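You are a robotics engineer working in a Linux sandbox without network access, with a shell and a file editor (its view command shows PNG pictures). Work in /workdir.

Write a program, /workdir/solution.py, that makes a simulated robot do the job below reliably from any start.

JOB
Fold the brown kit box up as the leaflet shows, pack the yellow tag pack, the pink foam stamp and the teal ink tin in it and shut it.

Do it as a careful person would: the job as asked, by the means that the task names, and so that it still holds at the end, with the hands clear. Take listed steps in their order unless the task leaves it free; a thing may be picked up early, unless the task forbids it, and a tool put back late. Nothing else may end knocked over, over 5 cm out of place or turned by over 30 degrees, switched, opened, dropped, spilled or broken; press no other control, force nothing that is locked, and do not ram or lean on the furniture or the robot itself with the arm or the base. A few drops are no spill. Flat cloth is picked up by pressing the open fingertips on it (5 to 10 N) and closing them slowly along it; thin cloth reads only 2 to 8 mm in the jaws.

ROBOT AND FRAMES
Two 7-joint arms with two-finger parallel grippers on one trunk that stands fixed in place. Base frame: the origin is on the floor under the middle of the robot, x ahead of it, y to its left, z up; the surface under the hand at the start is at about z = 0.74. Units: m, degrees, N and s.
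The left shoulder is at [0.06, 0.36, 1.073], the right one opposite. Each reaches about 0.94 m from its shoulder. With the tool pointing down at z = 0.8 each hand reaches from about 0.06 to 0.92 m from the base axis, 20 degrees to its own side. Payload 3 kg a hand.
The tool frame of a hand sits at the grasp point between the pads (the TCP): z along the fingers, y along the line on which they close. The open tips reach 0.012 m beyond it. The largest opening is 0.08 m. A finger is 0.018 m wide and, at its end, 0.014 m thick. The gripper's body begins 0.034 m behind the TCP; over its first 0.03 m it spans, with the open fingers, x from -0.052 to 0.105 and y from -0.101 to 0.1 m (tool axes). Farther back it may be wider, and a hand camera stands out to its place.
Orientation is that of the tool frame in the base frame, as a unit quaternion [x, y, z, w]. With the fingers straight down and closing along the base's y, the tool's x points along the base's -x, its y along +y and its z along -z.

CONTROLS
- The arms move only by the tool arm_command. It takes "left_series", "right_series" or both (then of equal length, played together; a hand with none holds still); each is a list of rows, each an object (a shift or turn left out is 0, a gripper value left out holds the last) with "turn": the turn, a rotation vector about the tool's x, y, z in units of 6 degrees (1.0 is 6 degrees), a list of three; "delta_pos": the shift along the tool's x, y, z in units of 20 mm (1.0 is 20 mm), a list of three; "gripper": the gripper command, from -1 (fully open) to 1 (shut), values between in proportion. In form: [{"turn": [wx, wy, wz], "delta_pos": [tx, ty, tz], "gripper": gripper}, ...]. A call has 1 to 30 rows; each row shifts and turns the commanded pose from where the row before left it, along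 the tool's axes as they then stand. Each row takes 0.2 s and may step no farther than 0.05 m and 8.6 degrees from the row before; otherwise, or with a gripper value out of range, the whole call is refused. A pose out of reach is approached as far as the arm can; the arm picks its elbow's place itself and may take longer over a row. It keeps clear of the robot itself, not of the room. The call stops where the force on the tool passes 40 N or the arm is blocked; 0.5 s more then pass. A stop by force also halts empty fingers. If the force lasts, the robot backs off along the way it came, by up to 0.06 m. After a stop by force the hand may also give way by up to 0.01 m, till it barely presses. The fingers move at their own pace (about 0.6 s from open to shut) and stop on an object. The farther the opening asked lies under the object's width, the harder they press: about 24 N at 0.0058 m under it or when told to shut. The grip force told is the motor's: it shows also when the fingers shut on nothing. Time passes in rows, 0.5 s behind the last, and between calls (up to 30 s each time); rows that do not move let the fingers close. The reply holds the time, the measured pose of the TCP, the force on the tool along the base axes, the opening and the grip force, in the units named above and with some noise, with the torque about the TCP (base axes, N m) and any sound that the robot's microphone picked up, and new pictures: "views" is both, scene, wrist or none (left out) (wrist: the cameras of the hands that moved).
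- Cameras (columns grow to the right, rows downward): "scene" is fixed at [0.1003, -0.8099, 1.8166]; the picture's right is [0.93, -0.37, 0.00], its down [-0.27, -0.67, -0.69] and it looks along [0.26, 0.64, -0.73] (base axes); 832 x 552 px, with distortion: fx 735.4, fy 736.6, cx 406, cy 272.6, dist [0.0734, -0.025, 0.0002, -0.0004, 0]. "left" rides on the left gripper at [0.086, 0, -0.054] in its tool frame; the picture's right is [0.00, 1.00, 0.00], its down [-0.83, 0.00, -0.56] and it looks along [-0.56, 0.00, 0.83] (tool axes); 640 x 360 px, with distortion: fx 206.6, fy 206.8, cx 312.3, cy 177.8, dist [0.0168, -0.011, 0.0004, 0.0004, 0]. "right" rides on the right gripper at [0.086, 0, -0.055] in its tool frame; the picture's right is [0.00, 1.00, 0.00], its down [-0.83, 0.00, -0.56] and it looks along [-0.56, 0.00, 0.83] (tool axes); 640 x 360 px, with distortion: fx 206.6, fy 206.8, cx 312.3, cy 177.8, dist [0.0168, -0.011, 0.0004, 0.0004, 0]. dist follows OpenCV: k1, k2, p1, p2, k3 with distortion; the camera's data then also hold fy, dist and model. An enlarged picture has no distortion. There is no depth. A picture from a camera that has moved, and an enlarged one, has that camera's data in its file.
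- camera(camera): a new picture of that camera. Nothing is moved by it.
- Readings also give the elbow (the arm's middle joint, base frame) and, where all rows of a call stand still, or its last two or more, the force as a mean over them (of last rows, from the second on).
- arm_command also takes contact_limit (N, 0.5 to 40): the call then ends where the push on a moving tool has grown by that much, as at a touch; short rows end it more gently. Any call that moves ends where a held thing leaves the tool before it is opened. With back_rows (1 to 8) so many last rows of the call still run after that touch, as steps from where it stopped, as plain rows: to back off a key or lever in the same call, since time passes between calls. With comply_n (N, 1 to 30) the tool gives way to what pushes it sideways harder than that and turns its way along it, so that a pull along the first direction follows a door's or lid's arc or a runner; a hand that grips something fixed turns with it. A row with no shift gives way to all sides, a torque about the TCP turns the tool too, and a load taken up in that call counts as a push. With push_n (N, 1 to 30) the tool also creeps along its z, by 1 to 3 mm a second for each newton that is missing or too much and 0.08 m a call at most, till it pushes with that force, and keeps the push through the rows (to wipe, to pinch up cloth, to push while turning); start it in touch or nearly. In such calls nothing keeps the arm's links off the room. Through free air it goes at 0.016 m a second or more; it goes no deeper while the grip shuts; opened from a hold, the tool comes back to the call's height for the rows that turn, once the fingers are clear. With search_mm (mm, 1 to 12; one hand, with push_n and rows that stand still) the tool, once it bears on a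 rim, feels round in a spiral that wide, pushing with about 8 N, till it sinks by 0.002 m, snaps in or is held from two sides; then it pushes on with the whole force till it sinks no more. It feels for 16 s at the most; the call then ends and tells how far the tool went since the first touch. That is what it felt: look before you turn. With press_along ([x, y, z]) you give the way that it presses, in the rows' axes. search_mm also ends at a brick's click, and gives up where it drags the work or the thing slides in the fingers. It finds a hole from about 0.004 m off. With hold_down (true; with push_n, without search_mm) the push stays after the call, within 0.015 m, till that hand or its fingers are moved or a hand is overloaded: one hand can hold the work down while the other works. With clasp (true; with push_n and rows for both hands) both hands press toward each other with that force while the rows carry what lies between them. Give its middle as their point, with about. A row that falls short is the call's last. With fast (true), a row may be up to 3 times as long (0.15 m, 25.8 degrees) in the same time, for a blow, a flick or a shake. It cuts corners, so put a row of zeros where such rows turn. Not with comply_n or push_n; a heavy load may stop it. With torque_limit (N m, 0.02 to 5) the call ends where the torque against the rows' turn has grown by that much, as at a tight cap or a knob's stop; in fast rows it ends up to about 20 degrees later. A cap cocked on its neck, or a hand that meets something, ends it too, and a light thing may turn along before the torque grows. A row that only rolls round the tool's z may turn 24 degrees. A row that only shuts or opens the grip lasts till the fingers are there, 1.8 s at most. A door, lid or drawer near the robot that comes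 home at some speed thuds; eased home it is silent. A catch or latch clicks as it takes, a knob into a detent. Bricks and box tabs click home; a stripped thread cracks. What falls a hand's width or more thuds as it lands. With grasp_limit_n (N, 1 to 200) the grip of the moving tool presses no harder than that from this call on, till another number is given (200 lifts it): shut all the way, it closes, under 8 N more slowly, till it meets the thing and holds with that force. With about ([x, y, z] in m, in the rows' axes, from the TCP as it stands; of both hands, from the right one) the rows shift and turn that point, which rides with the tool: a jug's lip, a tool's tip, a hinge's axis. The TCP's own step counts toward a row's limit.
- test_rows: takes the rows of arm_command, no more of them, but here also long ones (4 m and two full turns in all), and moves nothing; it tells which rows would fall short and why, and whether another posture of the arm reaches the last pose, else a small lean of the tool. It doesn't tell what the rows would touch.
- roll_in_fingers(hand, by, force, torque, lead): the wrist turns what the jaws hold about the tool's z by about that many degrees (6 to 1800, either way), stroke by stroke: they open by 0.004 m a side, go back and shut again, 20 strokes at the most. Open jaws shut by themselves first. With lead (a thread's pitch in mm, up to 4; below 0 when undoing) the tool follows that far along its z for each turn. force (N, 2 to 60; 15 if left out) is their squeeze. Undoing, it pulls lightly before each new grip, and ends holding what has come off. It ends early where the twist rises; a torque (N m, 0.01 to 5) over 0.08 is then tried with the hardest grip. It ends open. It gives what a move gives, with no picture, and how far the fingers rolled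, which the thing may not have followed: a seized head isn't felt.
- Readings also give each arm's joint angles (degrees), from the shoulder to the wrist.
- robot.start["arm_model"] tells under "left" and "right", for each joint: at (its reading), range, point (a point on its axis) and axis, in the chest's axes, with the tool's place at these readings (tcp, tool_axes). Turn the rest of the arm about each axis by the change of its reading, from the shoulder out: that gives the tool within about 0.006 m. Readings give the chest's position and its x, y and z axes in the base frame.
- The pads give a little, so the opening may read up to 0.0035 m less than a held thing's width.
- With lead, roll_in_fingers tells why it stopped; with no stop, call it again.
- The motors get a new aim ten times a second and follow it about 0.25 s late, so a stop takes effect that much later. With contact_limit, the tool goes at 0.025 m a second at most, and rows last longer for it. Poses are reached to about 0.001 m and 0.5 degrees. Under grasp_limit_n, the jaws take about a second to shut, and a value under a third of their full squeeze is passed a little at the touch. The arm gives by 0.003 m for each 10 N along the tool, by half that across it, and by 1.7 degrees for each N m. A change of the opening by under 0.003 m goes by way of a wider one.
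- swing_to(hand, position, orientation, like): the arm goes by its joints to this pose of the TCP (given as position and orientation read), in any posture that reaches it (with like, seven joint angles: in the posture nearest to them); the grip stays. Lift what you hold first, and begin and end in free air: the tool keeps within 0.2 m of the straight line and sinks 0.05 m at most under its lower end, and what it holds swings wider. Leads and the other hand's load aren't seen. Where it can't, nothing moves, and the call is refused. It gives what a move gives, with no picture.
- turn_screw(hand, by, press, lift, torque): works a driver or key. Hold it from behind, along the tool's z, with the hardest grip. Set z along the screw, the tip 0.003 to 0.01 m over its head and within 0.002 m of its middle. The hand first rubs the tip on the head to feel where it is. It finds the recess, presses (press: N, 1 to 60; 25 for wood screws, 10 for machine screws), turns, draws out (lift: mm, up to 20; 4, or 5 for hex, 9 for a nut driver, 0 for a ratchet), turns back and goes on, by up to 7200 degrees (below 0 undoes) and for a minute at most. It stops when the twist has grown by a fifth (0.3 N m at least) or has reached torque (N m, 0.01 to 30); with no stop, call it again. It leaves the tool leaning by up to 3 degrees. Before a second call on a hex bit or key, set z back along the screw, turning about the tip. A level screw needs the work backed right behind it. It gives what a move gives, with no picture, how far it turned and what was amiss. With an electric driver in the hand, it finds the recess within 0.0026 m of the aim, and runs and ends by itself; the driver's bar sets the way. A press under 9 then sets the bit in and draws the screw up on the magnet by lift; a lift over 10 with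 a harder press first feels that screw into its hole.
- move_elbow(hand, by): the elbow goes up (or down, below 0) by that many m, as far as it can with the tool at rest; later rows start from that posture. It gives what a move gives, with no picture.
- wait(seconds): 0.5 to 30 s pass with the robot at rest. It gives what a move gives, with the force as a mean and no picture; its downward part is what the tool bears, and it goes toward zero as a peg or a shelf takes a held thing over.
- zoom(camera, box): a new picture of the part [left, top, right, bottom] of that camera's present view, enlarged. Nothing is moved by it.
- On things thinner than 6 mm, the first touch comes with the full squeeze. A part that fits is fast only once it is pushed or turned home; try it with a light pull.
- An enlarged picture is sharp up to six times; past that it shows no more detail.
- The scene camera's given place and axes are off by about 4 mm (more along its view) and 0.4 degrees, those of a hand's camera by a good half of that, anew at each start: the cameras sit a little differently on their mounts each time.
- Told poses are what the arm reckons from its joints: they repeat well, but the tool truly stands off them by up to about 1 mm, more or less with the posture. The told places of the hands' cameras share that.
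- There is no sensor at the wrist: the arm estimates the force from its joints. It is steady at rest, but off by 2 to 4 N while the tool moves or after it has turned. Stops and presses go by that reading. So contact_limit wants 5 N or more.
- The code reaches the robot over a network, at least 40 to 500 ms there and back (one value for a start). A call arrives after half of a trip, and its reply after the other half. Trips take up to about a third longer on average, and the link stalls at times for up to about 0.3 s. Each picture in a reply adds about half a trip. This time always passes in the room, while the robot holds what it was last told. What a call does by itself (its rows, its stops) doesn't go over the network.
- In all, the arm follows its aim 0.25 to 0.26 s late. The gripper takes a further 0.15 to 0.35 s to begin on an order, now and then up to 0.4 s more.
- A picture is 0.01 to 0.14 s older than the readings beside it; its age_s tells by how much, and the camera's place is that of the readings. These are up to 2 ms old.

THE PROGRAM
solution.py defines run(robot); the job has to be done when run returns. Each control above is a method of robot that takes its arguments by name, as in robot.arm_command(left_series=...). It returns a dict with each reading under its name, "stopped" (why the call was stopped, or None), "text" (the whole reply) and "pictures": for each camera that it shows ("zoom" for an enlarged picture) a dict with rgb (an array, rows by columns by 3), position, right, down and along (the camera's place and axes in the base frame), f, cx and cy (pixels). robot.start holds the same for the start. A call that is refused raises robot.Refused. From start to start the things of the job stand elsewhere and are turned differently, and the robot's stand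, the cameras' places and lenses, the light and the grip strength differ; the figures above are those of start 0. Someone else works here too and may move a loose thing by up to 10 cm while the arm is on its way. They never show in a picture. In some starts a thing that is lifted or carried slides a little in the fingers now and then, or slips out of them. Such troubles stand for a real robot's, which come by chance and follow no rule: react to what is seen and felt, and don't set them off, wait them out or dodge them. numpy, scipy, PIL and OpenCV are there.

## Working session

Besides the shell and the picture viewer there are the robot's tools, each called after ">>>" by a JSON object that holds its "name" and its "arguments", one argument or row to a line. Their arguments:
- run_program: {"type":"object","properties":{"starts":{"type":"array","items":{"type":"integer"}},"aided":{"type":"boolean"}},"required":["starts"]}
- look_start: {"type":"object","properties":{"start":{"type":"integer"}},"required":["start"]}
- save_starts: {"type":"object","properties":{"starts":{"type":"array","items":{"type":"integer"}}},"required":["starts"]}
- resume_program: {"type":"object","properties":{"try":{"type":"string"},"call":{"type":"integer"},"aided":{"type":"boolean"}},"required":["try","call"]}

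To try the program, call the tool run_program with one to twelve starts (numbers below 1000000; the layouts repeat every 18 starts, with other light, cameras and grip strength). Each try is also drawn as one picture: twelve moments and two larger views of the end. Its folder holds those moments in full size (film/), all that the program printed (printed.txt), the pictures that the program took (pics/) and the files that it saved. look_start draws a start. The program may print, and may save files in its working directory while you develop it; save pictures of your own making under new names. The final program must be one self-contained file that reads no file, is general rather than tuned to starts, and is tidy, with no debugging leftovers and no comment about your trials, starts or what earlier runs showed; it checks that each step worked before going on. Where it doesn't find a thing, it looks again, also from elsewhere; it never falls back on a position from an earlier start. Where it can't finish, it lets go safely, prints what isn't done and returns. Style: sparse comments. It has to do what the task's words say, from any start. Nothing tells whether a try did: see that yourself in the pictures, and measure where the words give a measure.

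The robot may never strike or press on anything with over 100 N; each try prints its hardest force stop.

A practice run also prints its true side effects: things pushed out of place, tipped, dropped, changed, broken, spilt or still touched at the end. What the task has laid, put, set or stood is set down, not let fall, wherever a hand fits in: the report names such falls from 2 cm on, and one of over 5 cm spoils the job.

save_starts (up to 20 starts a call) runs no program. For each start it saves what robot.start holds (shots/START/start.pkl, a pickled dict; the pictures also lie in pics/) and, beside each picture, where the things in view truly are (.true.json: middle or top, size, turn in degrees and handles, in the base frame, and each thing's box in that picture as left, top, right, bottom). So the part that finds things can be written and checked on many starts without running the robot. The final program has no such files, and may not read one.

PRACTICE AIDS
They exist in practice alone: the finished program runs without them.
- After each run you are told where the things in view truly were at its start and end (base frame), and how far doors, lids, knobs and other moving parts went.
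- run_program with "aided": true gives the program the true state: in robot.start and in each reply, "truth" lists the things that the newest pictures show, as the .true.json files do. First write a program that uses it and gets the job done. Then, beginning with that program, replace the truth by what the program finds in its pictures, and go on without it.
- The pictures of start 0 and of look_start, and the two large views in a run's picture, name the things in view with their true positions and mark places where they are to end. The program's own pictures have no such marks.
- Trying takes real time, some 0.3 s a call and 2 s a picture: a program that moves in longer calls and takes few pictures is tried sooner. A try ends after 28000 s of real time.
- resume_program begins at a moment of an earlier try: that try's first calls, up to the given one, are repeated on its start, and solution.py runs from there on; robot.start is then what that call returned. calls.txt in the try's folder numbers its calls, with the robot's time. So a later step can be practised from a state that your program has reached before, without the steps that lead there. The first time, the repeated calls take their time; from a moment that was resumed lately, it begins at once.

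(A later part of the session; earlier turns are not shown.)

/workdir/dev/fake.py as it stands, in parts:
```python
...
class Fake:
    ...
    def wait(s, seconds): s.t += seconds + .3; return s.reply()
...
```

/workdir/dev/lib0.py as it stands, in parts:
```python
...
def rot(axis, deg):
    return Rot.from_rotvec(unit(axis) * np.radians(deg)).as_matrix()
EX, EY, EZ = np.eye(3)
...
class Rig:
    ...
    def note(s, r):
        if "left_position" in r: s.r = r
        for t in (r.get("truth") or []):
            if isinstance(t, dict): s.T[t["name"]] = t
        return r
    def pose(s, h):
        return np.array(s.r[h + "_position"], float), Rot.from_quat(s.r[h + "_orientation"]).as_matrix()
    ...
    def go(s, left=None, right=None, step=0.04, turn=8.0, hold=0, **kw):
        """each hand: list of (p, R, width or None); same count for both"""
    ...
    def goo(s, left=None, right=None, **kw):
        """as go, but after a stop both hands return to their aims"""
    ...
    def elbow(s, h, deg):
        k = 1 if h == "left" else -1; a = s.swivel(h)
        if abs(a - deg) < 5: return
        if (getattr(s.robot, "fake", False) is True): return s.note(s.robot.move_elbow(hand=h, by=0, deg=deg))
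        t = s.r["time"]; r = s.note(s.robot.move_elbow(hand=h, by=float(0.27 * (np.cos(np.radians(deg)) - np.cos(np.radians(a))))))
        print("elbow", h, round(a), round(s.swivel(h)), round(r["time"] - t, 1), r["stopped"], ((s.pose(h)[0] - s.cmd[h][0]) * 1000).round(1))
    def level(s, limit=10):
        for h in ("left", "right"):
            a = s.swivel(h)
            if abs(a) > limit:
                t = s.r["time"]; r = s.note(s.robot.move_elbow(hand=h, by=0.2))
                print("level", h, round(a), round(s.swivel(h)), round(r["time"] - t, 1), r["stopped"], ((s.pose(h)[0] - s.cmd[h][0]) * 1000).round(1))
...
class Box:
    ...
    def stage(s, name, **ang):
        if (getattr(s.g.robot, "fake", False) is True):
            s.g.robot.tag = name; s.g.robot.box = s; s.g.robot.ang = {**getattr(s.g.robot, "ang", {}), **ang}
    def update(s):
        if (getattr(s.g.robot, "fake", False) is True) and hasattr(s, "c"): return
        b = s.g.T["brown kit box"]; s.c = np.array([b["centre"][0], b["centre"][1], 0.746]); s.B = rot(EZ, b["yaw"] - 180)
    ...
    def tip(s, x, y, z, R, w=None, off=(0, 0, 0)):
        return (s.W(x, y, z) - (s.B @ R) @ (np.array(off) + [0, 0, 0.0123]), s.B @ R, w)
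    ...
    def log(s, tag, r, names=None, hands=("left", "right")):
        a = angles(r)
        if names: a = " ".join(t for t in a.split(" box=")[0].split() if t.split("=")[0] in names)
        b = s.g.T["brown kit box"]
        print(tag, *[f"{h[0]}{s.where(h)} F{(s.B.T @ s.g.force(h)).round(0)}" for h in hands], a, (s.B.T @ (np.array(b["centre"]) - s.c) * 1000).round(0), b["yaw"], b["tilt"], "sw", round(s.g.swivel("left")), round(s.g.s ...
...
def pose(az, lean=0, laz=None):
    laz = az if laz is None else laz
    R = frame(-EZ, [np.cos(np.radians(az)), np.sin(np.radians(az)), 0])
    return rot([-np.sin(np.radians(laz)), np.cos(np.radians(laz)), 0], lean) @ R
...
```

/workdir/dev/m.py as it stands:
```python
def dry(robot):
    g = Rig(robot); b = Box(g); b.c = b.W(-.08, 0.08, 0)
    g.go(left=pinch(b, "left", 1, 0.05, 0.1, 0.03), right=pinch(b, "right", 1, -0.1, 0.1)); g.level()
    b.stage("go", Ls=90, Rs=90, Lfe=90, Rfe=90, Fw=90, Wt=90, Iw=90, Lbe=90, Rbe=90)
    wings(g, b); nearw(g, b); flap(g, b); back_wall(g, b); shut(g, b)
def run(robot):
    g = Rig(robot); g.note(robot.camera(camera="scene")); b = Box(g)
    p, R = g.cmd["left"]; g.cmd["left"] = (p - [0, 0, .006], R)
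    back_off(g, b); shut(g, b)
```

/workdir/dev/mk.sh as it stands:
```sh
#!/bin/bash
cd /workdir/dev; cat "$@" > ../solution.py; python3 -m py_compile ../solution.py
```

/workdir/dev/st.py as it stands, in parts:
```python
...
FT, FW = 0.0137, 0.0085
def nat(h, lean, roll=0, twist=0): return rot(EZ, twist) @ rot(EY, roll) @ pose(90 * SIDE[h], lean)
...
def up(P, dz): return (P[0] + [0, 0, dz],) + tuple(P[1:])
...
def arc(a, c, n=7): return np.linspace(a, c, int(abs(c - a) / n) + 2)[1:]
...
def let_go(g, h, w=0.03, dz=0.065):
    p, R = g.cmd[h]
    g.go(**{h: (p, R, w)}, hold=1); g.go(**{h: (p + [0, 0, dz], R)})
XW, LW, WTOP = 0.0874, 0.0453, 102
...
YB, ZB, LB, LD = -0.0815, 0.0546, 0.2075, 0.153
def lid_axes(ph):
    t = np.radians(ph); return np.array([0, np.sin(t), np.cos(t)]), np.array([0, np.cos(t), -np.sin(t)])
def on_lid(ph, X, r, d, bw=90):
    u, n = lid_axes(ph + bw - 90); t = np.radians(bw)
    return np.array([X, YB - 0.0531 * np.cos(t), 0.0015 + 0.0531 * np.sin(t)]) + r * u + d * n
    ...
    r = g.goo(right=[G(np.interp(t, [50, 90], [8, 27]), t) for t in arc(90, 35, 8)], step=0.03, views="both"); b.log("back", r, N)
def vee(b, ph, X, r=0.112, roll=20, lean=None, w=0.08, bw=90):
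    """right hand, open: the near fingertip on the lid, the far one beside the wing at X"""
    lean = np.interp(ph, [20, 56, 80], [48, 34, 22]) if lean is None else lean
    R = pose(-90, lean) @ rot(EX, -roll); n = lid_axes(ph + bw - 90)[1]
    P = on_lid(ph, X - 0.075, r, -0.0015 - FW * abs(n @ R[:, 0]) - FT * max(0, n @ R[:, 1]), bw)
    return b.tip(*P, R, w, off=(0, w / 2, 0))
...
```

>>> {"name": "resume_program", "arguments": {
  "try": "044_start3",
  "call": 141,
  "aided": true
}}

```text
start 3: the program ran to its end; ended at 408 s after 27 calls; force stops 0; side effects: none; picture: runs/045_start3/film.png
truly, at the start (base frame, m): brown kit box middle [0.609, -0.034, 0.747], turned -177.0 degrees; yellow tag pack middle [0.66, 0.283, 0.755], turned 99.0 degrees; brown kit box inside top [0.609, -0.035, 0.749], turned -177.0 degrees; pink foam stamp middle [0.553, 0.217, 0.756], turned -99.0 degrees; teal ink tin middle [0.542, 0.294, 0.756], turned -83.0 degrees; brown kit box right side middle [0.491, -0.039, 0.747], turned to 0.0 degrees (shut 90.0, open 0.0); brown kit box right front ear middle [0.486, 0.068, 0.747], turned to -0.0 degrees (shut 90.0, open 0.0); brown kit box right back ear middle [0.496, -0.147, 0.747], turned to 0.0 degrees (shut 90.0, open 0.0); brown kit box inner wall middle [0.601, 0.134, 0.747], turned to -0.0 degrees (shut 90.0, open 0.0); brown kit box wall top middle [0.602, 0.104, 0.747], turned to -0.0 degrees (shut 90.0, open 0.0); brown kit box front wall middle [0.604, 0.074, 0.747], turned to -0.0 degrees (shut 90.0, open 0.0); brown kit box back wall middle [0.614, -0.142, 0.747], turned to -0.0 degrees (shut 90.0, open 0.0); brown kit box right lid wing middle [0.512, -0.253, 0.747], turned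 to 0.0 degrees (shut 90.0, open 0.0); brown kit box left front ear middle [0.722, 0.079, 0.747], turned to -0.0 degrees (shut 90.0, open 0.0); brown kit box lid middle [0.619, -0.245, 0.747], turned to 0.0 degrees (shut 90.0, open 0.0); black work board middle [0.7, -0.051, 0.743], turned -87.0 degrees
truly, at the end (base frame, m): brown kit box middle [0.525, 0.095, 0.747], turned -164.0 degrees; yellow tag pack middle [0.66, 0.283, 0.755], turned 99.0 degrees; pink foam stamp middle [0.551, 0.222, 0.756], turned -97.0 degrees; teal ink tin middle [0.543, 0.294, 0.756], turned -83.0 degrees; brown kit box wall top middle [0.503, 0.17, 0.801], turned to 82.2 degrees (shut 90.0, open 0.0); brown kit box front wall middle [0.502, 0.173, 0.774], turned to 89.5 degrees (shut 90.0, open 0.0); brown kit box left lid wing middle [0.628, 0.123, 0.809], turned to -14.2 degrees (shut 90.0, open 0.0); brown kit box lid middle [0.527, 0.09, 0.804], turned to 86.9 degrees (shut 90.0, open 0.0); brown kit box right lid wing middle [0.441, 0.07, 0.784], turned to 88.1 degrees (shut 90.0, open 0.0); brown kit box right side middle [0.437, 0.069, 0.774], turned to 90.0 degrees (shut 90.0, open 0.0); brown kit box left side middle [0.613, 0.121, 0.774], turned to 89.1 degrees (shut 90.0, open 0.0); brown kit box left back ear middle [0.607, 0.038, 0.774], turned to 90.6 degrees (shut 90.0, open 0.0); brown kit box back wall middle [0.548, 0.017, 0.774], turned to 90.5 degrees (shut 90.0, open 0.0); brown kit box right back ear middle [0.487, 0.004, 0.774], turned to 93.2 degrees (shut 90.0, open 0.0); black work board middle [0.701, -0.051, 0.743], turned -87.0 degrees; leaflet middle [0.872, -0.043, 0.879], turned -87.0 degrees
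truly, parts that move: brown kit box right side turns from 90 (shut) to 0 (open) degrees: 0 at the start, 0 to 90.7 on the way, 90 at the end; brown kit box right front ear turns from 90 (shut) to 0 (open) degrees: -0 at the start, -0 to 89.6 on the way, 89.6 at the end; brown kit box right back ear turns from 90 (shut) to 0 (open) degrees: 0 at the start, 0 to 110.3 on the way, 93.2 at the end; brown kit box inner wall turns from 90 (shut) to 0 (open) degrees: -0 at the start, -0 to 97 on the way, 97 at the end; brown kit box wall top turns from 90 (shut) to 0 (open) degrees: -0 at the start, -0 to 90 on the way, 82.2 at the end; brown kit box front wall turns from 90 (shut) to 0 (open) degrees: -0 at the start, -0 to 90 on the way, 89.5 at the end; brown kit box back wall turns from 90 (shut) to 0 (open) degrees: -0 at the start, -5.1 to 91.2 on the way, 90.5 at the end; brown kit box right lid wing turns from 90 (shut) to 0 (open) degrees: 0 at the start, -9.3 to 115.2 on the way, 88.1 at the end
78.0 0 sw 13 2
SHORT left 6 1
SHORT left 7 2
level left 14 9 1.1 None [ 0.3 -1.5  0.4]
level right 24 10 1.3 None [0.7 0.8 1.2]
held l[-49.6  73.8  57.9] F[-7. -1. 25.] r[  73.7 -227.3   73.5] F[-0.  0.  2.] Bw=36 Lid=10 Lw=53 Rw=54 Fl=90 [0. 0. 1.] -178.0 0 sw 10 10
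up l[-49.3  73.7  57.9] F[-6. -1. 24.] r[ 73.4 -37.3 152.4] F[-1.  1.  2.] Bw=90 Lid=19 Lw=53 Rw=54 Fl=90 [0. 0. 2.] -178.0 0 sw 10 13
pushed l[-49.1  73.9  58. ] F[-5. -0. 23.] r[ 73.3  -9.1 137.4] F[-1.  2.  2.] Bw=90 Lid=35 Lw=53 Rw=54 [0. 0. 2.] -178.0 1 sw 10 13
there l[-125.2    0.9  134. ] F[-1. -1. -1.] r[ 73.8  -9.2 137.2] F[-0.  0.  2.] Bw=90 Lid=29 Lw=53 Rw=57 [-1. 11.  1.] -172.0 0 sw -5 13
sq l[-97.8   5.1 134.5] F[-4.  0.  2.] r[ 47.3  -9.4 139.4] F[4. 1. 0.] Bw=89 Lid=27 Lw=70 Rw=113 Fl=89 [-10.  20.   2.] -170.0 0 sw -7 13
42 l[-96.9  18.6 121.2] F[-3. -0.  1.] r[ 47.5   5.8 130.5] F[2. 0. 1.] Bw=90 Lid=34 Lw=68 Rw=115 Fl=89 [-10.  22.   2.] -169.0 0 sw -10 12
50 l[-97.3  30.2 106.9] F[-4. -1.  2.] r[ 47.9  18.6 120.3] F[ 1. -3.  5.] Bw=90 Lid=41 Lw=66 Rw=115 Fl=89 [-10.  25.   1.] -169.0 0 sw -13 12
58 l[-99.   38.9  93.4] F[-10.  -1.   7.] r[ 51.1  26.1 116.6] F[  1. -12.  26.] Lid=42 Lw=59 Rw=107 Fl=98 [-9. 31.  1.] -169.0 0 sw -13 12
rel l[-126.5   28.2   90.9] F[ 1. -0.  0.] r[ 60.    9.4 124.6] F[-0.  0. 12.] Bw=91 Lid=44 Lw=54 Rw=88 Fl=90 [-5. 23.  1.] -168.0 0 sw -9 11
elbow right 11 26 1.5 None [ 0.5 -0.1  3.2]
ramp l[-35.   73.8  64.3] F[-0. -0.  0.] r[ 61.2 -23.8 119.9] F[0. 2. 5.] Bw=91 Lid=48 Lw=45 Rw=88 [0. 1. 1.] -168.0 0 sw -2 26
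68 l[-35.5  74.1  63.6] F[-1.  1. -2.] r[ 60.1  12.9 105.1] F[-0.  1. 11.] Bw=91 Lid=57 Lw=29 Rw=88 [-3. 20.  1.] -164.0 0 sw -2 25
79 l[-35.3  73.6  63.9] F[-1. -1. -1.] r[59.7 20.2 85.9] F[-2.  3.  9.] Bw=91 Lid=71 Lw=12 Rw=88 [-3. 20.  1.] -164.0 0 sw -2 21
off l[-35.3 153.7 104.2] F[-0. -0. -0.] r[59.5 20.4 84.2] F[-2.  2.  5.] Bw=90 Lid=73 Lw=9 Rw=88 [-3. 20.  1.] -164.0 0 sw -1 20
93 l[-35.6 153.3 104.1] F[-0. -0.  0.] r[59.3 22.7 62.8] F[-3.  2. 13.] Bw=90 Lid=90 Lw=-18 Rw=88 [-3. 19.  1.] -164.0 0 sw -1 20
, 1.0, 0.0001], [-0.0003, -0.0001, 1.0]]
up l[-35.3 153.3 103.9] F[-0.  0.  0.] r[59.3 21.8 76.6] F[-0.  2.  1.] Bw=90 Lid=87 Lw=-14 Rw=88 [-3. 19.  1.] -164.0 0 sw -1 20
up l[-35.1 153.3 103.8] F[-0.  1. -0.] r[ 59.2  21.9 196. ] F[-1.  0.  0.] Bw=90 Lid=87 Lw=-14 Rw=88 [-3. 19.  1.] -164.0 0 sw -1 18
rest Bw=90 Lid=87 Lw=-14 Rw=88 [-3. 19.  1.] -164.0 0 sw -1 18
rest Bw=90 Lid=87 Lw=-14 Rw=88 [-3. 19.  1.] -164.0 0 sw -1 18
```

View /workdir/runs/045_start3/film.png

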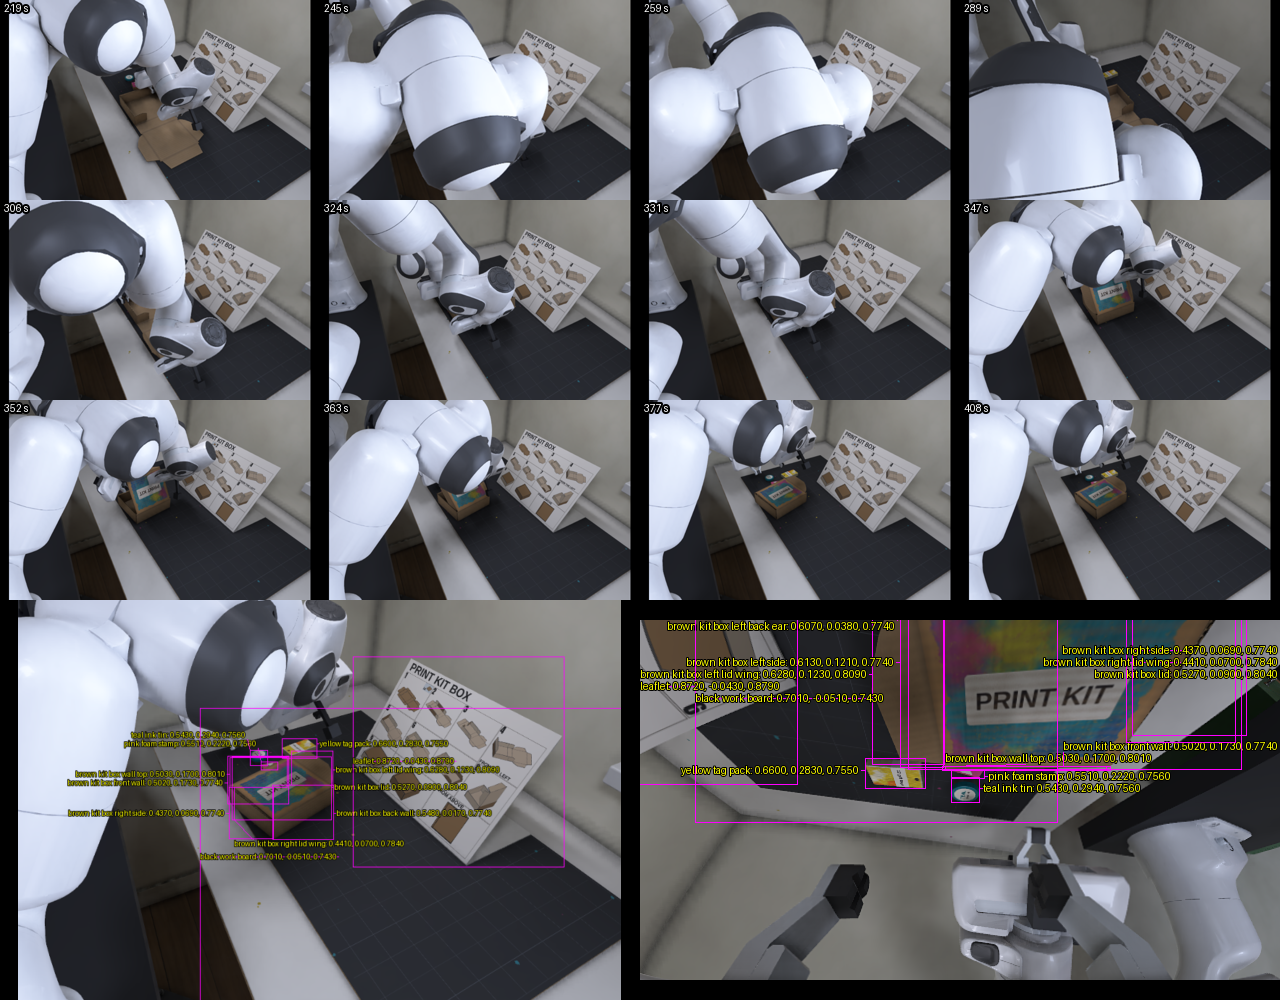

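```bash
cd /workdir/dev; python3 - <<'E'
s=open('st.py').read()
a=s.index('def vee(')
s=s[:a]+'''def on_wing(th, s=0.027):
    t = np.radians(th); return XW + s * np.cos(t) + 0.0015 * np.sin(t), s * np.sin(t) - 0.0015 * np.cos(t)
def vee(b, ph, th, r=0.114, bw=90, roll=None, X=None):
    """right hand, open: the near fingertip on the lid, the far one on the wing at angle th"""
    x, d = on_wing(th); n = lid_axes(ph + bw - 90)[1]
    roll = np.degrees(np.arcsin((d + 0.0027) / 0.08)) if roll is None else roll
    R = pose(-90, np.clip(82 - ph, 18, 48)) @ rot(EX, -roll)
    P = on_lid(ph, x - 0.08 * np.cos(np.radians(roll)) if X is None else X, r, -0.0015 - FW * abs(n @ R[:, 0]) - FT * max(0, n @ R[:, 1]), bw)
    return b.tip(*P, R, 0.08, off=(0, 0.04, 0))
def poke(b, ph, th, r=0.118, out=0.0):
    """left hand, shut: a corner of its tip against the near wing"""
    R = pose(135, 29, 168); x, d = on_wing(th)
    return b.tip(*on_lid(ph, -x - out, r, d), R, 0.0, off=max(((x, y, 0) for x in (-FW, FW) for y in (-FT, FT)), key=lambda c: (R @ c)[0]))
def shift(P, b, dy): return (P[0] + b.B @ [0, dy, 0],) + tuple(P[1:])
def shut(g, b):
    N = ["Bw", "Lid", "Lw", "Rw", "Fl"]; TO, TI = 35, 116; P0, P1 = 30, 58
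    b.stage("shut", Bw=52, Lid=14, Lw=57, Rw=57, Fl=88)
    let_go(g, "left", 0.03, 0.045); b.update()
    top = lambda z, y=0.0: b.tip(-0.05, 0.083 + y, z, nat("left", 18), 0.0, off=(FW, 0, 0))
    V = lambda bw: vee(b, np.interp(bw, [50, 90], [8, 20]), TO, r=np.interp(bw, [60, 90], [0.122, 0.114]), bw=bw)
    g.go(left=[up(top(0.064), 0.015), top(0.064)], right=[shift(g.cmd["right"], b, -0.02), V(25)], hold=1); g.level()
    r = g.goo(left=top(0.046), step=0.003); b.log("held", r, N)
    b.stage("shut1", Bw=90, Lid=30)
    r = g.go(right=[V(t) for t in arc(25, 90, 8)] + [vee(b, t, TO) for t in (27, 34, 42)], step=0.025); b.log("up", r, N)
    g.note(g.robot.wait(seconds=3))
    r = g.go(right=[vee(b, t, TO) for t in (36, P0)], step=0.012, views="both"); b.log("eased", r, N)
    r = g.go(left=[top(0.066), b.tip(-0.14, 0.06, 0.10, pose(120, 15, 150), 0.0), poke(b, P0, TO, out=0.02), poke(b, P0, TO)]); b.log("there", r, N)
    b.stage("shut2", Lw=105, Rw=105)
    for a, c in ((TO, 80), (80, TI)):
        r = g.go(left=[poke(b, P0, t) for t in arc(a, c, 8)], right=[vee(b, P0, t) for t in arc(a, c, 8)], views="both"); b.log("sq", r, N)
    for a, c in ((P0, 42), (42, 50), (50, P1)):
        b.stage("shut%d" % c, Lid=(a + c) / 2)
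        r = g.go(left=[poke(b, t, TI) for t in arc(a, c, 2)], right=[vee(b, t, TI) for t in arc(a, c, 2)], step=0.01, views="both" if c == 58 else "none"); b.log(str(c), r, N)
    b.stage("rel", Lid=58, Lw=90, Rw=90)
    F = lambda ph, r=0.114: vee(b, ph, 90, r, roll=-5, X=0.02)
    r = g.go(left=[poke(b, P1, t) for t in arc(TI, 65, 10)] + [poke(b, P1, 65, out=0.02)], right=[vee(b, P1, t) for t in arc(TI, 65, 10)] + [F(P1)]); b.log("rel", r, N)
    b.update()
    ramp = lambda y=0.0, z=0.0: b.tip(-0.035, 0.068 + y, 0.0685 + z, nat("left", 34), 0.0, off=(-FW, 0, 0))
    b.stage("ramp"); g.elbow("right", 28)
    r = g.go(left=[b.tip(-0.135, 0.06, 0.10, pose(110, 6, 150), 0.0), b.tip(-0.10, 0.115, 0.09, pose(95, 12, 90), 0.0), ramp(0.03, 0.01), ramp()], views="both"); b.log("ramp", r, N)
    for a, c in ((58, 68), (68, 79)):
        b.stage("shut%d" % c, Lid=(a + c) / 2, Fl=100)
        r = g.go(right=[F(t, np.interp(t, [58, 68], [.114, .105])) for t in arc(a, c, 2)], step=0.01); b.log(str(c), r, N + ["Wt"])
    r = g.go(left=[ramp(0.02), ramp(0.08, 0.04)]); b.log("off", r, N)
    b.stage("home", Lid=85)
    r = g.goo(right=[F(t, .105) for t in arc(79, 94, 2)], step=0.01, hold=15); b.log("93", r, N + ["Wt"]); print(r["text"][-40:])
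    r = g.go(right=up(g.cmd["right"], 0.02), step=0.004); b.log("up", r, N)
    r = g.go(right=up(g.cmd["right"], 0.12), views="both"); b.log("up", r, N)
    for i in range(2): r = g.note(g.robot.wait(seconds=15)); b.log("rest", r, N + ["Wt"], ())
'''
open('st.py','w').write(s)
E
./mk.sh lib0.py st.py m.py; python3 fake.py 3 | tail -12
```

```text
shut     swl=14@3 swr=2@3 wall=74@3 boxl=6:body-Rs@3 zr=27:cam@3
shut1    Jl=12:q4@3 swl=1@3 sil=-21@3 swr=6@3 boxl=6:block-Fl@3 boxr=3:body-Lid@3
shut2    swl=-19@3 sil=-20@3 swr=6@3 boxl=1:body-Fl@3 boxr=14:body-Lid@3
shut42   swl=-19@3 sil=-20@3 swr=6@3 boxl=0:body-Fl@3 boxr=1:body-Lid@3
shut50   swl=-20@3 sil=-21@3 swr=5@3 boxl=0:body-Fl@3 boxr=5:body-Lid@3
shut58   swl=-21@3 sil=-22@3 swr=3@3 boxl=0:body-Fl@3 boxr=5:body-Lid@3
rel      swl=-22@3 sil=-24@3 swr=2@3 boxl=5:body-Fl@3
ramp     swl=-2@3 sil=-24@3 swr=28@3 boxl=7:block-Fl@3
shut68   swl=-6@3 swr=26@3 boxl=10:block-Fl@3
shut79   swl=-4@3 swr=24@3 hand=28:block-body@3
home     swl=-4@3 swr=24@3
time 191 {'left': array([  39.312 ,    8.7143,  -24.1912,  145.9112,   71.7452,   37.7303, -134.6258]), 'right': array([ -6.0659,  32.1769,  46.8436, 109.507 , -17.9421,  34.3743, -45.2868])}
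```

>>> {"name": "resume_program", "arguments": {
  "try": "044_start3",
  "call": 141,
  "aided": true
}}

```text
start 3: the program ran to its end; ended at 412 s after 29 calls; force stops 0; side effects: none; picture: runs/046_start3/film.png
truly, at the start (base frame, m): brown kit box middle [0.609, -0.034, 0.747], turned -177.0 degrees; yellow tag pack middle [0.66, 0.283, 0.755], turned 99.0 degrees; brown kit box inside top [0.609, -0.035, 0.749], turned -177.0 degrees; pink foam stamp middle [0.553, 0.217, 0.756], turned -99.0 degrees; teal ink tin middle [0.542, 0.294, 0.756], turned -83.0 degrees; brown kit box right side middle [0.491, -0.039, 0.747], turned to 0.0 degrees (shut 90.0, open 0.0); brown kit box right front ear middle [0.486, 0.068, 0.747], turned to -0.0 degrees (shut 90.0, open 0.0); brown kit box right back ear middle [0.496, -0.147, 0.747], turned to 0.0 degrees (shut 90.0, open 0.0); brown kit box inner wall middle [0.601, 0.134, 0.747], turned to -0.0 degrees (shut 90.0, open 0.0); brown kit box wall top middle [0.602, 0.104, 0.747], turned to -0.0 degrees (shut 90.0, open 0.0); brown kit box front wall middle [0.604, 0.074, 0.747], turned to -0.0 degrees (shut 90.0, open 0.0); brown kit box back wall middle [0.614, -0.142, 0.747], turned to -0.0 degrees (shut 90.0, open 0.0); brown kit box right lid wing middle [0.512, -0.253, 0.747], turned to 0.0 degrees (shut 90.0, open 0.0); brown kit box left front ear middle [0.722, 0.079, 0.747], turned to -0.0 degrees (shut 90.0, open 0.0); brown kit box lid middle [0.619, -0.245, 0.747], turned to 0.0 degrees (shut 90.0, open 0.0); black work board middle [0.7, -0.051, 0.743], turned -87.0 degrees
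truly, at the end (base frame, m): brown kit box middle [0.542, 0.041, 0.747], turned -166.0 degrees; yellow tag pack middle [0.661, 0.283, 0.755], turned 99.0 degrees; brown kit box inside top [0.543, 0.039, 0.749], turned -166.0 degrees; pink foam stamp middle [0.554, 0.217, 0.756], turned -99.0 degrees; teal ink tin middle [0.543, 0.294, 0.756], turned -83.0 degrees; brown kit box lid flap middle [0.52, 0.129, 0.799], turned to 25.8 degrees (shut 90.0, open 0.0); brown kit box wall top middle [0.523, 0.117, 0.801], turned to 89.9 degrees (shut 90.0, open 0.0); brown kit box front wall middle [0.522, 0.12, 0.774], turned to 89.5 degrees (shut 90.0, open 0.0); brown kit box lid middle [0.543, 0.036, 0.804], turned to 87.2 degrees (shut 90.0, open 0.0); brown kit box left lid wing middle [0.628, 0.061, 0.784], turned to 87.8 degrees (shut 90.0, open 0.0); brown kit box left side middle [0.631, 0.063, 0.774], turned to 89.2 degrees (shut 90.0, open 0.0); brown kit box right lid wing middle [0.457, 0.019, 0.784], turned to 88.2 degrees (shut 90.0, open 0.0); brown kit box right side middle [0.454, 0.018, 0.774], turned to 90.3 degrees (shut 90.0, open 0.0); brown kit box left back ear middle [0.622, -0.02, 0.774], turned to 89.7 degrees (shut 90.0, open 0.0); brown kit box back wall middle [0.562, -0.039, 0.774], turned to 90.1 degrees (shut 90.0, open 0.0); brown kit box right back ear middle [0.501, -0.05, 0.774], turned to 90.0 degrees (shut 90.0, open 0.0)
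truly, parts that move: brown kit box right side turns from 90 (shut) to 0 (open) degrees: 0 at the start, 0 to 90.6 on the way, 90.3 at the end; brown kit box right front ear turns from 90 (shut) to 0 (open) degrees: -0 at the start, -0 to -0 on the way, -0 at the end; brown kit box right back ear turns from 90 (shut) to 0 (open) degrees: 0 at the start, 0 to 93 on the way, 90 at the end; brown kit box inner wall turns from 90 (shut) to 0 (open) degrees: -0 at the start, -0 to 89.3 on the way, 89.3 at the end; brown kit box wall top turns from 90 (shut) to 0 (open) degrees: -0 at the start, -0 to 90 on the way, 89.9 at the end; brown kit box front wall turns from 90 (shut) to 0 (open) degrees: -0 at the start, -0 to 90.3 on the way, 89.5 at the end; brown kit box back wall turns from 90 (shut) to 0 (open) degrees: -0 at the start, -0 to 90.5 on the way, 90.1 at the end; brown kit box right lid wing turns from 90 (shut) to 0 (open) degrees: 0 at the start, 0 to 126.4 on the way, 88.2 at the end
0 Lw=53 Rw=54 Fl=90 [0. 0. 1.] -178.0 0 sw 10 8
up l[-49.3  74.5  57.8] F[-6.  3. 22.] r[ 71.4  -6.2 138.2] F[-3. -8.  8.] Bw=90 Lid=38 Lw=53 Rw=54 Fl=87 [0. 0. 2.] -178.0 0 sw 10 11
eased l[-48.9  73.9  57.8] F[-5.  0. 22.] r[ 70.9 -20.5 149.5] F[-0.  1.  2.] Bw=90 Lid=29 Lw=53 Rw=54 Fl=89 [1. 1. 2.] -178.0 0 sw 10 12
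there l[-124.1  -15.3  143.5] F[ 0. -1.  1.] r[ 71.1 -20.9 149.7] F[-0.  1.  2.] Bw=90 Lid=28 Lw=53 Rw=54 Fl=89 [0. 5. 1.] -176.0 0 sw -4 12
sq l[-107.7   -4.8  137.3] F[-4. -0. -0.] r[ 56.8 -16.8 145.8] F[3. 1. 1.] Bw=87 Lid=30 Lw=76 Rw=78 Fl=89 [-1. 11.  2.] -176.0 0 sw -6 12
sq l[-92.6  -6.  138.3] F[-6.  1.  2.] r[ 41.1 -18.1 145. ] F[5. 2. 1.] Bw=86 Lid=31 Lw=94 Rw=126 Fl=89 [-8. 10.  2.] -177.0 0 sw -7 12
42 l[-91.7  11.4 119.7] F[-6.  3.  1.] r[ 41.7   0.1 132.5] F[ 3. -1.  5.] Bw=87 Lid=41 Lw=94 Rw=123 Fl=89 [-9. 10.  2.] -175.0 0 sw -10 11
50 l[-91.9  20.2 106.1] F[-8.  5.  0.] r[ 42.4   9.1 121.3] F[ 5. -3.  7.] Bw=89 Lid=48 Lw=94 Rw=120 Fl=89 [-10.   4.   4.] -172.0 1 sw -13 10
58 l[-92.2  27.   90.7] F[-8.  5. -2.] r[ 43.1  16.  107.5] F[ 7. -5.  8.] Bw=90 Lid=57 Lw=94 Rw=118 Fl=84 [-10.  -3.   7.] -169.0 4 sw -14 8
rel l[-133.8   26.    90.5] F[ 0. -0. -1.] r[ 59.9  12.3 120.9] F[-1.  2.  2.] Bw=90 Lid=57 Lw=88 Rw=89 Fl=84 [3. 1. 1.] -169.0 0 sw -10 6
elbow right 6 25 1.7 None [ 0.1  0.1 -1.2]
ramp l[-35.3  73.6  64.2] F[ 0. -1. -0.] r[ 57.2   2.7 120.3] F[-2.  2. -0.] Bw=90 Lid=58 Lw=88 Rw=88 Fl=84 [-1.  1.  1.] -169.0 0 sw 5 25
68 l[-35.6  76.8  60.6] F[ 1.  5. -9.] r[ 61.   11.9 106.3] F[-2. -5. 14.] Wt=90 Bw=89 Lid=66 Lw=87 Rw=88 Fl=75 [ 1. -1.  1.] -167.0 0 sw 5 26
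79 l[-36.4  84.1  57.5] F[ -4.  22. -15.] r[63.  11.8 94.5] F[ -1. -20.  27.] Wt=90 Bw=86 Lid=75 Lw=88 Rw=88 Fl=51 [ 3. -5.  2.] -166.0 0 sw 5 27
off l[-35.1 153.3 104. ] F[ 1. -0. -1.] r[59.2 20.5 81.1] F[-1.  2.  3.] Bw=90 Lid=79 Lw=88 Rw=88 Fl=42 [ 0. -3.  1.] -166.0 0 sw 1 26
93 l[-35.5 153.4 104. ] F[ 0.  1. -0.] r[60.  23.  62.9] F[-3. -0. 16.] Wt=90 Bw=90 Lid=88 Lw=88 Rw=88 Fl=1 [ 0. -3.  1.] -166.0 0 sw 1 26
, 1.0, 0.0001], [-0.0003, -0.0001, 1.0]]
up l[-35.2 153.4 103.8] F[ 0.  1. -0.] r[59.1 23.  75.3] F[-1.  1. -0.] Bw=90 Lid=87 Lw=88 Rw=88 Fl=23 [ 1. -2.  1.] -166.0 0 sw 1 25
up l[-35.1 153.4 103.7] F[0. 1. 0.] r[ 59.3  22.5 195.2] F[-0.  2. -1.] Bw=90 Lid=87 Lw=88 Rw=88 Fl=25 [ 1. -2.  1.] -166.0 0 sw 1 24
rest Wt=90 Bw=90 Lid=87 Lw=88 Rw=88 Fl=26 [ 1. -2.  1.] -166.0 0 sw 1 24
rest Wt=90 Bw=90 Lid=87 Lw=88 Rw=88 Fl=26 [ 1. -2.  1.] -166.0 0 sw 1 24
```

```bash
cd /workdir/dev; python3 - <<'E'
s=open('st.py').read()
s=s.replace('''    R = pose(135, 29, 168); x, d = on_wing(th)
''','''    R = pose(170, 23, 170); x, d = on_wing(th)
''')
s=s.replace("def poke(b, ph, th, r=0.118,","def poke(b, ph, th, r=0.122,")
s=s.replace("TO, TI = 35, 116; P0, P1 = 30, 58","TO, TI = 35, 113; P0, P1 = 27, 58").replace("for t in (27, 34, 42)]","for t in (26, 32, 37)]").replace("for t in (36, P0)]","for t in (32, P0)]")
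s=s.replace("pose(120, 15, 150), 0.0), poke","pose(140, 12, 160), 0.0), poke")
a=s.index('    ramp = lambda'); c=s.index('    b.stage("home"')
s=s[:a]+'''    def tuck(ph, th, s=0.038):
        t = np.radians(th - 90); P = on_lid(ph, -0.035, LD - s * np.sin(t) + 0.0015, s * np.cos(t))
        if P[2] < 0.0675:
            H = on_lid(ph, -0.035, LD + 0.0015, 0); P = H + (P - H) * (H[2] - 0.0675) / (H[2] - P[2])
        return b.tip(*P, nat("left", 27), 0.0, off=(-FW, 0, 0))
    b.stage("ramp"); g.elbow("right", 28)
    r = g.go(left=[b.tip(-0.135, 0.06, 0.10, pose(130, 6, 150), 0.0), b.tip(-0.10, 0.115, 0.09, pose(95, 12, 90), 0.0), shift(tuck(66, 90), b, 0.025), shift(tuck(66, 90), b, 0.008)],
             right=[F(58), F(62, .11), F(66, .105)], views="both"); b.log("ramp", r, N)
    b.stage("tuck", Lid=66, Fl=104)
    r = g.go(left=tuck(66, 106), step=0.004); b.log("tuck", r, N)
    for a, c in ((66, 72), (72, 77)):
        b.stage("shut%d" % c, Lid=(a + c) / 2, Fl=104)
        r = g.go(left=[tuck(t, 106) for t in arc(a, c, 1.5)], right=[F(t + 1, .105) for t in arc(a, c, 1.5)], step=0.01); b.log(str(c), r, N + ["Wt"])
    r = g.go(left=[shift(g.cmd["left"], b, 0.02), up(shift(g.cmd["left"], b, 0.06), 0.04)]); b.log("off", r, N)
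'''+s[c:]
open('st.py','w').write(s)
E
./mk.sh lib0.py st.py m.py; python3 fake.py 3 | tail -13
```

```text
shut     swl=14@3 swr=2@3 wall=74@3 boxl=6:body-Rs@3 zr=27:cam@3
shut1    swl=1@3 swr=6@3 boxl=6:block-Rw@3
shut2    swl=-4@3 swr=6@3 boxl=7:body-Fl@3
shut42   swl=-8@3 sil=-10@3 swr=6@3 boxl=0:body-Fl@3 boxr=0:body-Lid@3
shut50   swl=-10@3 sil=-12@3 swr=5@3 boxl=0:body-Fl@3 boxr=5:body-Lid@3
shut58   swl=-12@3 sil=-14@3 swr=3@3 boxl=0:body-Fl@3 boxr=5:body-Lid@3
rel      swl=-14@3 sil=-16@3 swr=2@3 boxl=7:body-Fl@3
ramp     swl=-1@3 sil=-16@3 swr=28@3 arm=44:l5b-l5b@3
tuck     swl=-3@3 swr=25@3 arm=26:l5b-l5b@3 hand=27:block-body@3
shut72   swl=-3@3 swr=25@3 arm=23:l5b-l5b@3 hand=24:block-body@3 boxl=12:body-Fl@3
shut77   swl=-2@3 swr=25@3 arm=24:l5b-l5b@3 hand=21:block-body@3
home     swl=-2@3 swr=25@3
time 193 {'left': array([  36.584 ,    8.4065,  -15.8287,  145.5262,   63.6121,   30.1704, -123.17  ]), 'right': array([ -6.7617,  32.5963,  47.6381, 109.4521, -18.9101,  34.5366, -44.6706])}
```

>>> {"name": "resume_program", "arguments": {
  "try": "044_start3",
  "call": 141,
  "aided": true
}}

```text
start 3: the program ran to its end; ended at 414 s after 30 calls; force stops 0; side effects: none; picture: runs/047_start3/film.png
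truly, at the start (base frame, m): brown kit box middle [0.609, -0.034, 0.747], turned -177.0 degrees; yellow tag pack middle [0.66, 0.283, 0.755], turned 99.0 degrees; brown kit box inside top [0.609, -0.035, 0.749], turned -177.0 degrees; pink foam stamp middle [0.553, 0.217, 0.756], turned -99.0 degrees; teal ink tin middle [0.542, 0.294, 0.756], turned -83.0 degrees; brown kit box right side middle [0.491, -0.039, 0.747], turned to 0.0 degrees (shut 90.0, open 0.0); brown kit box right front ear middle [0.486, 0.068, 0.747], turned to -0.0 degrees (shut 90.0, open 0.0); brown kit box right back ear middle [0.496, -0.147, 0.747], turned to 0.0 degrees (shut 90.0, open 0.0); brown kit box inner wall middle [0.601, 0.134, 0.747], turned to -0.0 degrees (shut 90.0, open 0.0); brown kit box wall top middle [0.602, 0.104, 0.747], turned to -0.0 degrees (shut 90.0, open 0.0); brown kit box front wall middle [0.604, 0.074, 0.747], turned to -0.0 degrees (shut 90.0, open 0.0); brown kit box back wall middle [0.614, -0.142, 0.747], turned to -0.0 degrees (shut 90.0, open 0.0); brown kit box right lid wing middle [0.512, -0.253, 0.747], turned to 0.0 degrees (shut 90.0, open 0.0); brown kit box left front ear middle [0.722, 0.079, 0.747], turned to -0.0 degrees (shut 90.0, open 0.0); brown kit box lid middle [0.619, -0.245, 0.747], turned to 0.0 degrees (shut 90.0, open 0.0); black work board middle [0.7, -0.051, 0.743], turned -87.0 degrees
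truly, at the end (base frame, m): brown kit box middle [0.539, 0.051, 0.747], turned -173.0 degrees; yellow tag pack middle [0.66, 0.283, 0.755], turned 99.0 degrees; brown kit box inside top [0.539, 0.049, 0.749], turned -173.0 degrees; pink foam stamp middle [0.554, 0.217, 0.756], turned -99.0 degrees; teal ink tin middle [0.543, 0.294, 0.756], turned -83.0 degrees; brown kit box wall top middle [0.529, 0.128, 0.801], turned to 89.9 degrees (shut 90.0, open 0.0); brown kit box front wall middle [0.529, 0.132, 0.774], turned to 89.5 degrees (shut 90.0, open 0.0); brown kit box inner wall middle [0.53, 0.125, 0.774], turned to 89.3 degrees (shut 90.0, open 0.0); brown kit box lid flap middle [0.53, 0.121, 0.772], turned to 89.7 degrees (shut 90.0, open 0.0); brown kit box lid middle [0.54, 0.046, 0.797], turned to 92.0 degrees (shut 90.0, open 0.0); brown kit box right lid wing middle [0.453, 0.037, 0.777], turned to 88.1 degrees (shut 90.0, open 0.0); brown kit box right side middle [0.448, 0.039, 0.774], turned to 89.9 degrees (shut 90.0, open 0.0); brown kit box left lid wing middle [0.627, 0.06, 0.777], turned to 88.0 degrees (shut 90.0, open 0.0); brown kit box left side middle [0.63, 0.062, 0.774], turned to 89.8 degrees (shut 90.0, open 0.0); brown kit box left back ear middle [0.611, -0.019, 0.774], turned to 90.0 degrees (shut 90.0, open 0.0); brown kit box back wall middle [0.55, -0.03, 0.774], turned to 90.4 degrees (shut 90.0, open 0.0)
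truly, parts that move: brown kit box right side turns from 90 (shut) to 0 (open) degrees: 0 at the start, 0 to 90.6 on the way, 89.9 at the end; brown kit box right front ear turns from 90 (shut) to 0 (open) degrees: -0 at the start, -0 to -0 on the way, -0 at the end; brown kit box right back ear turns from 90 (shut) to 0 (open) degrees: 0 at the start, 0 to 93 on the way, 92.8 at the end; brown kit box inner wall turns from 90 (shut) to 0 (open) degrees: -0 at the start, -0 to 89.3 on the way, 89.3 at the end; brown kit box wall top turns from 90 (shut) to 0 (open) degrees: -0 at the start, -0 to 89.9 on the way, 89.9 at the end; brown kit box front wall turns from 90 (shut) to 0 (open) degrees: -0 at the start, -0 to 90.2 on the way, 89.5 at the end; brown kit box back wall turns from 90 (shut) to 0 (open) degrees: -0 at the start, -0 to 90.5 on the way, 90.4 at the end; brown kit box right lid wing turns from 90 (shut) to 0 (open) degrees: 0 at the start, 0 to 114.4 on the way, 88.1 at the end
  -8.9 141.3] F[1. 0. 1.] Bw=90 Lid=36 Lw=53 Rw=54 Fl=90 [0. 0. 2.] -178.0 1 sw 10 12
eased l[-48.9  74.6  57.8] F[-5. -0. 22.] r[ 71.4 -26.  152.4] F[-0.  1.  2.] Bw=90 Lid=27 Lw=53 Rw=54 Fl=90 [ 1. -0.  2.] -178.0 0 sw 10 12
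there l[-120.2  -26.   153.2] F[ 0. -1. -1.] r[ 71.6 -25.9 151.9] F[-0.  2.  2.] Bw=89 Lid=26 Lw=53 Rw=54 Fl=90 [-1.  5.  1.] -177.0 0 sw -2 12
sq l[-104.1  -15.1  147.5] F[-5.  0.  2.] r[ 57.7 -21.9 147.7] F[ 1. -2.  1.] Bw=86 Lid=28 Lw=76 Rw=77 Fl=90 [ 0. 12.  1.] -176.0 0 sw -2 12
sq l[-91.4 -16.3 147.6] F[-11.   3.   0.] r[ 44.9 -24.7 149. ] F[10.  0.  1.] Bw=85 Lid=29 Lw=108 Rw=108 Fl=90 [-1. 10.  2.] -177.0 0 sw -3 12
42 l[-90.6   5.5 124.7] F[-7. -0.  2.] r[ 44.7   1.5 130.6] F[7. 2. 3.] Bw=85 Lid=44 Lw=108 Rw=110 Fl=90 [-1. 11.  1.] -175.0 0 sw -5 10
50 l[-90.   15.  110.3] F[-5.  0.  1.] r[ 43.9  11.4 119.6] F[7. 1. 1.] Bw=86 Lid=52 Lw=107 Rw=112 Fl=90 [-1. 10.  1.] -174.0 0 sw -7 9
58 l[-89.   22.5  93.8] F[-2.  0.  1.] r[ 43.5  19.8 105.4] F[4. 1. 3.] Lid=58 Lw=105 Rw=114 Fl=90 [-2.  6.  2.] -174.0 0 sw -9 7
rel l[-129.6   21.2   95.4] F[ 2. -2.  0.] r[ 60.5  12.3 121.5] F[0. 3. 2.] Bw=90 Lid=56 Lw=88 Rw=88 Fl=90 [1. 6. 1.] -174.0 0 sw -9 5
elbow right 5 24 1.6 None [ 0.2  0.7 -0.5]
ramp l[-34.5  89.8  78.1] F[-1. -1. -0.] r[ 60.4  12.3 103.9] F[-1.  2.  2.] Bw=90 Lid=65 Lw=88 Rw=88 Fl=90 [-1.  3.  1.] -174.0 0 sw 3 23
tuck l[-34.8  71.3  75.8] F[-0. -0. -1.] r[ 60.4  12.1 104.2] F[-1.  0.  1.] Bw=90 Lid=65 Lw=88 Rw=88 Fl=111 [0. 2. 1.] -173.0 0 sw 3 22
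72 l[-34.4  72.7  63.1] F[-1. -0. -0.] r[60.4 17.  91.9] F[-1.  0.  4.] Wt=90 Bw=90 Lid=71 Lw=88 Rw=88 Fl=112 [0. 2. 1.] -173.0 0 sw 4 23
77 l[-34.1  74.2  62.7] F[-2.  1. -1.] r[60.6 19.3 84.9] F[-0.  1.  6.] Wt=90 Bw=90 Lid=75 Lw=88 Rw=88 Fl=113 [0. 2. 1.] -173.0 0 sw 4 23
off l[-35.7 134.1 103.8] F[ 0. -1. -0.] r[60.5 19.4 83.5] F[-0.  2.  3.] Bw=90 Lid=77 Lw=88 Rw=88 Fl=98 [0. 2. 1.] -173.0 0 sw 1 23
93 l[-35.4 133.9 103.6] F[-0.  0. -0.] r[60.4 21.9 58. ] F[-1. -0.  5.] Wt=90 Bw=90 Lid=92 Lw=88 Rw=88 Fl=90 [0. 3. 1.] -173.0 0 sw 1 23
], [0.0, 1.0, 0.0], [-0.0001, 0.0, 1.0]]
up l[-35.3 133.8 103.5] F[-0.  1. -0.] r[60.4 22.3 76.2] F[-0.  1.  1.] Bw=90 Lid=92 Lw=88 Rw=88 Fl=90 [0. 3. 1.] -173.0 0 sw 1 23
up l[-34.7 133.7 103.5] F[-0. -0. -1.] r[ 60.1  22.6 196.1] F[0. 2. 1.] Bw=90 Lid=92 Lw=88 Rw=88 Fl=90 [0. 3. 1.] -173.0 0 sw 1 21
rest Wt=90 Bw=90 Lid=92 Lw=88 Rw=88 Fl=90 [0. 3. 1.] -173.0 0 sw 1 21
rest Wt=90 Bw=90 Lid=92 Lw=88 Rw=88 Fl=90 [0. 3. 1.] -173.0 0 sw 1 21
```

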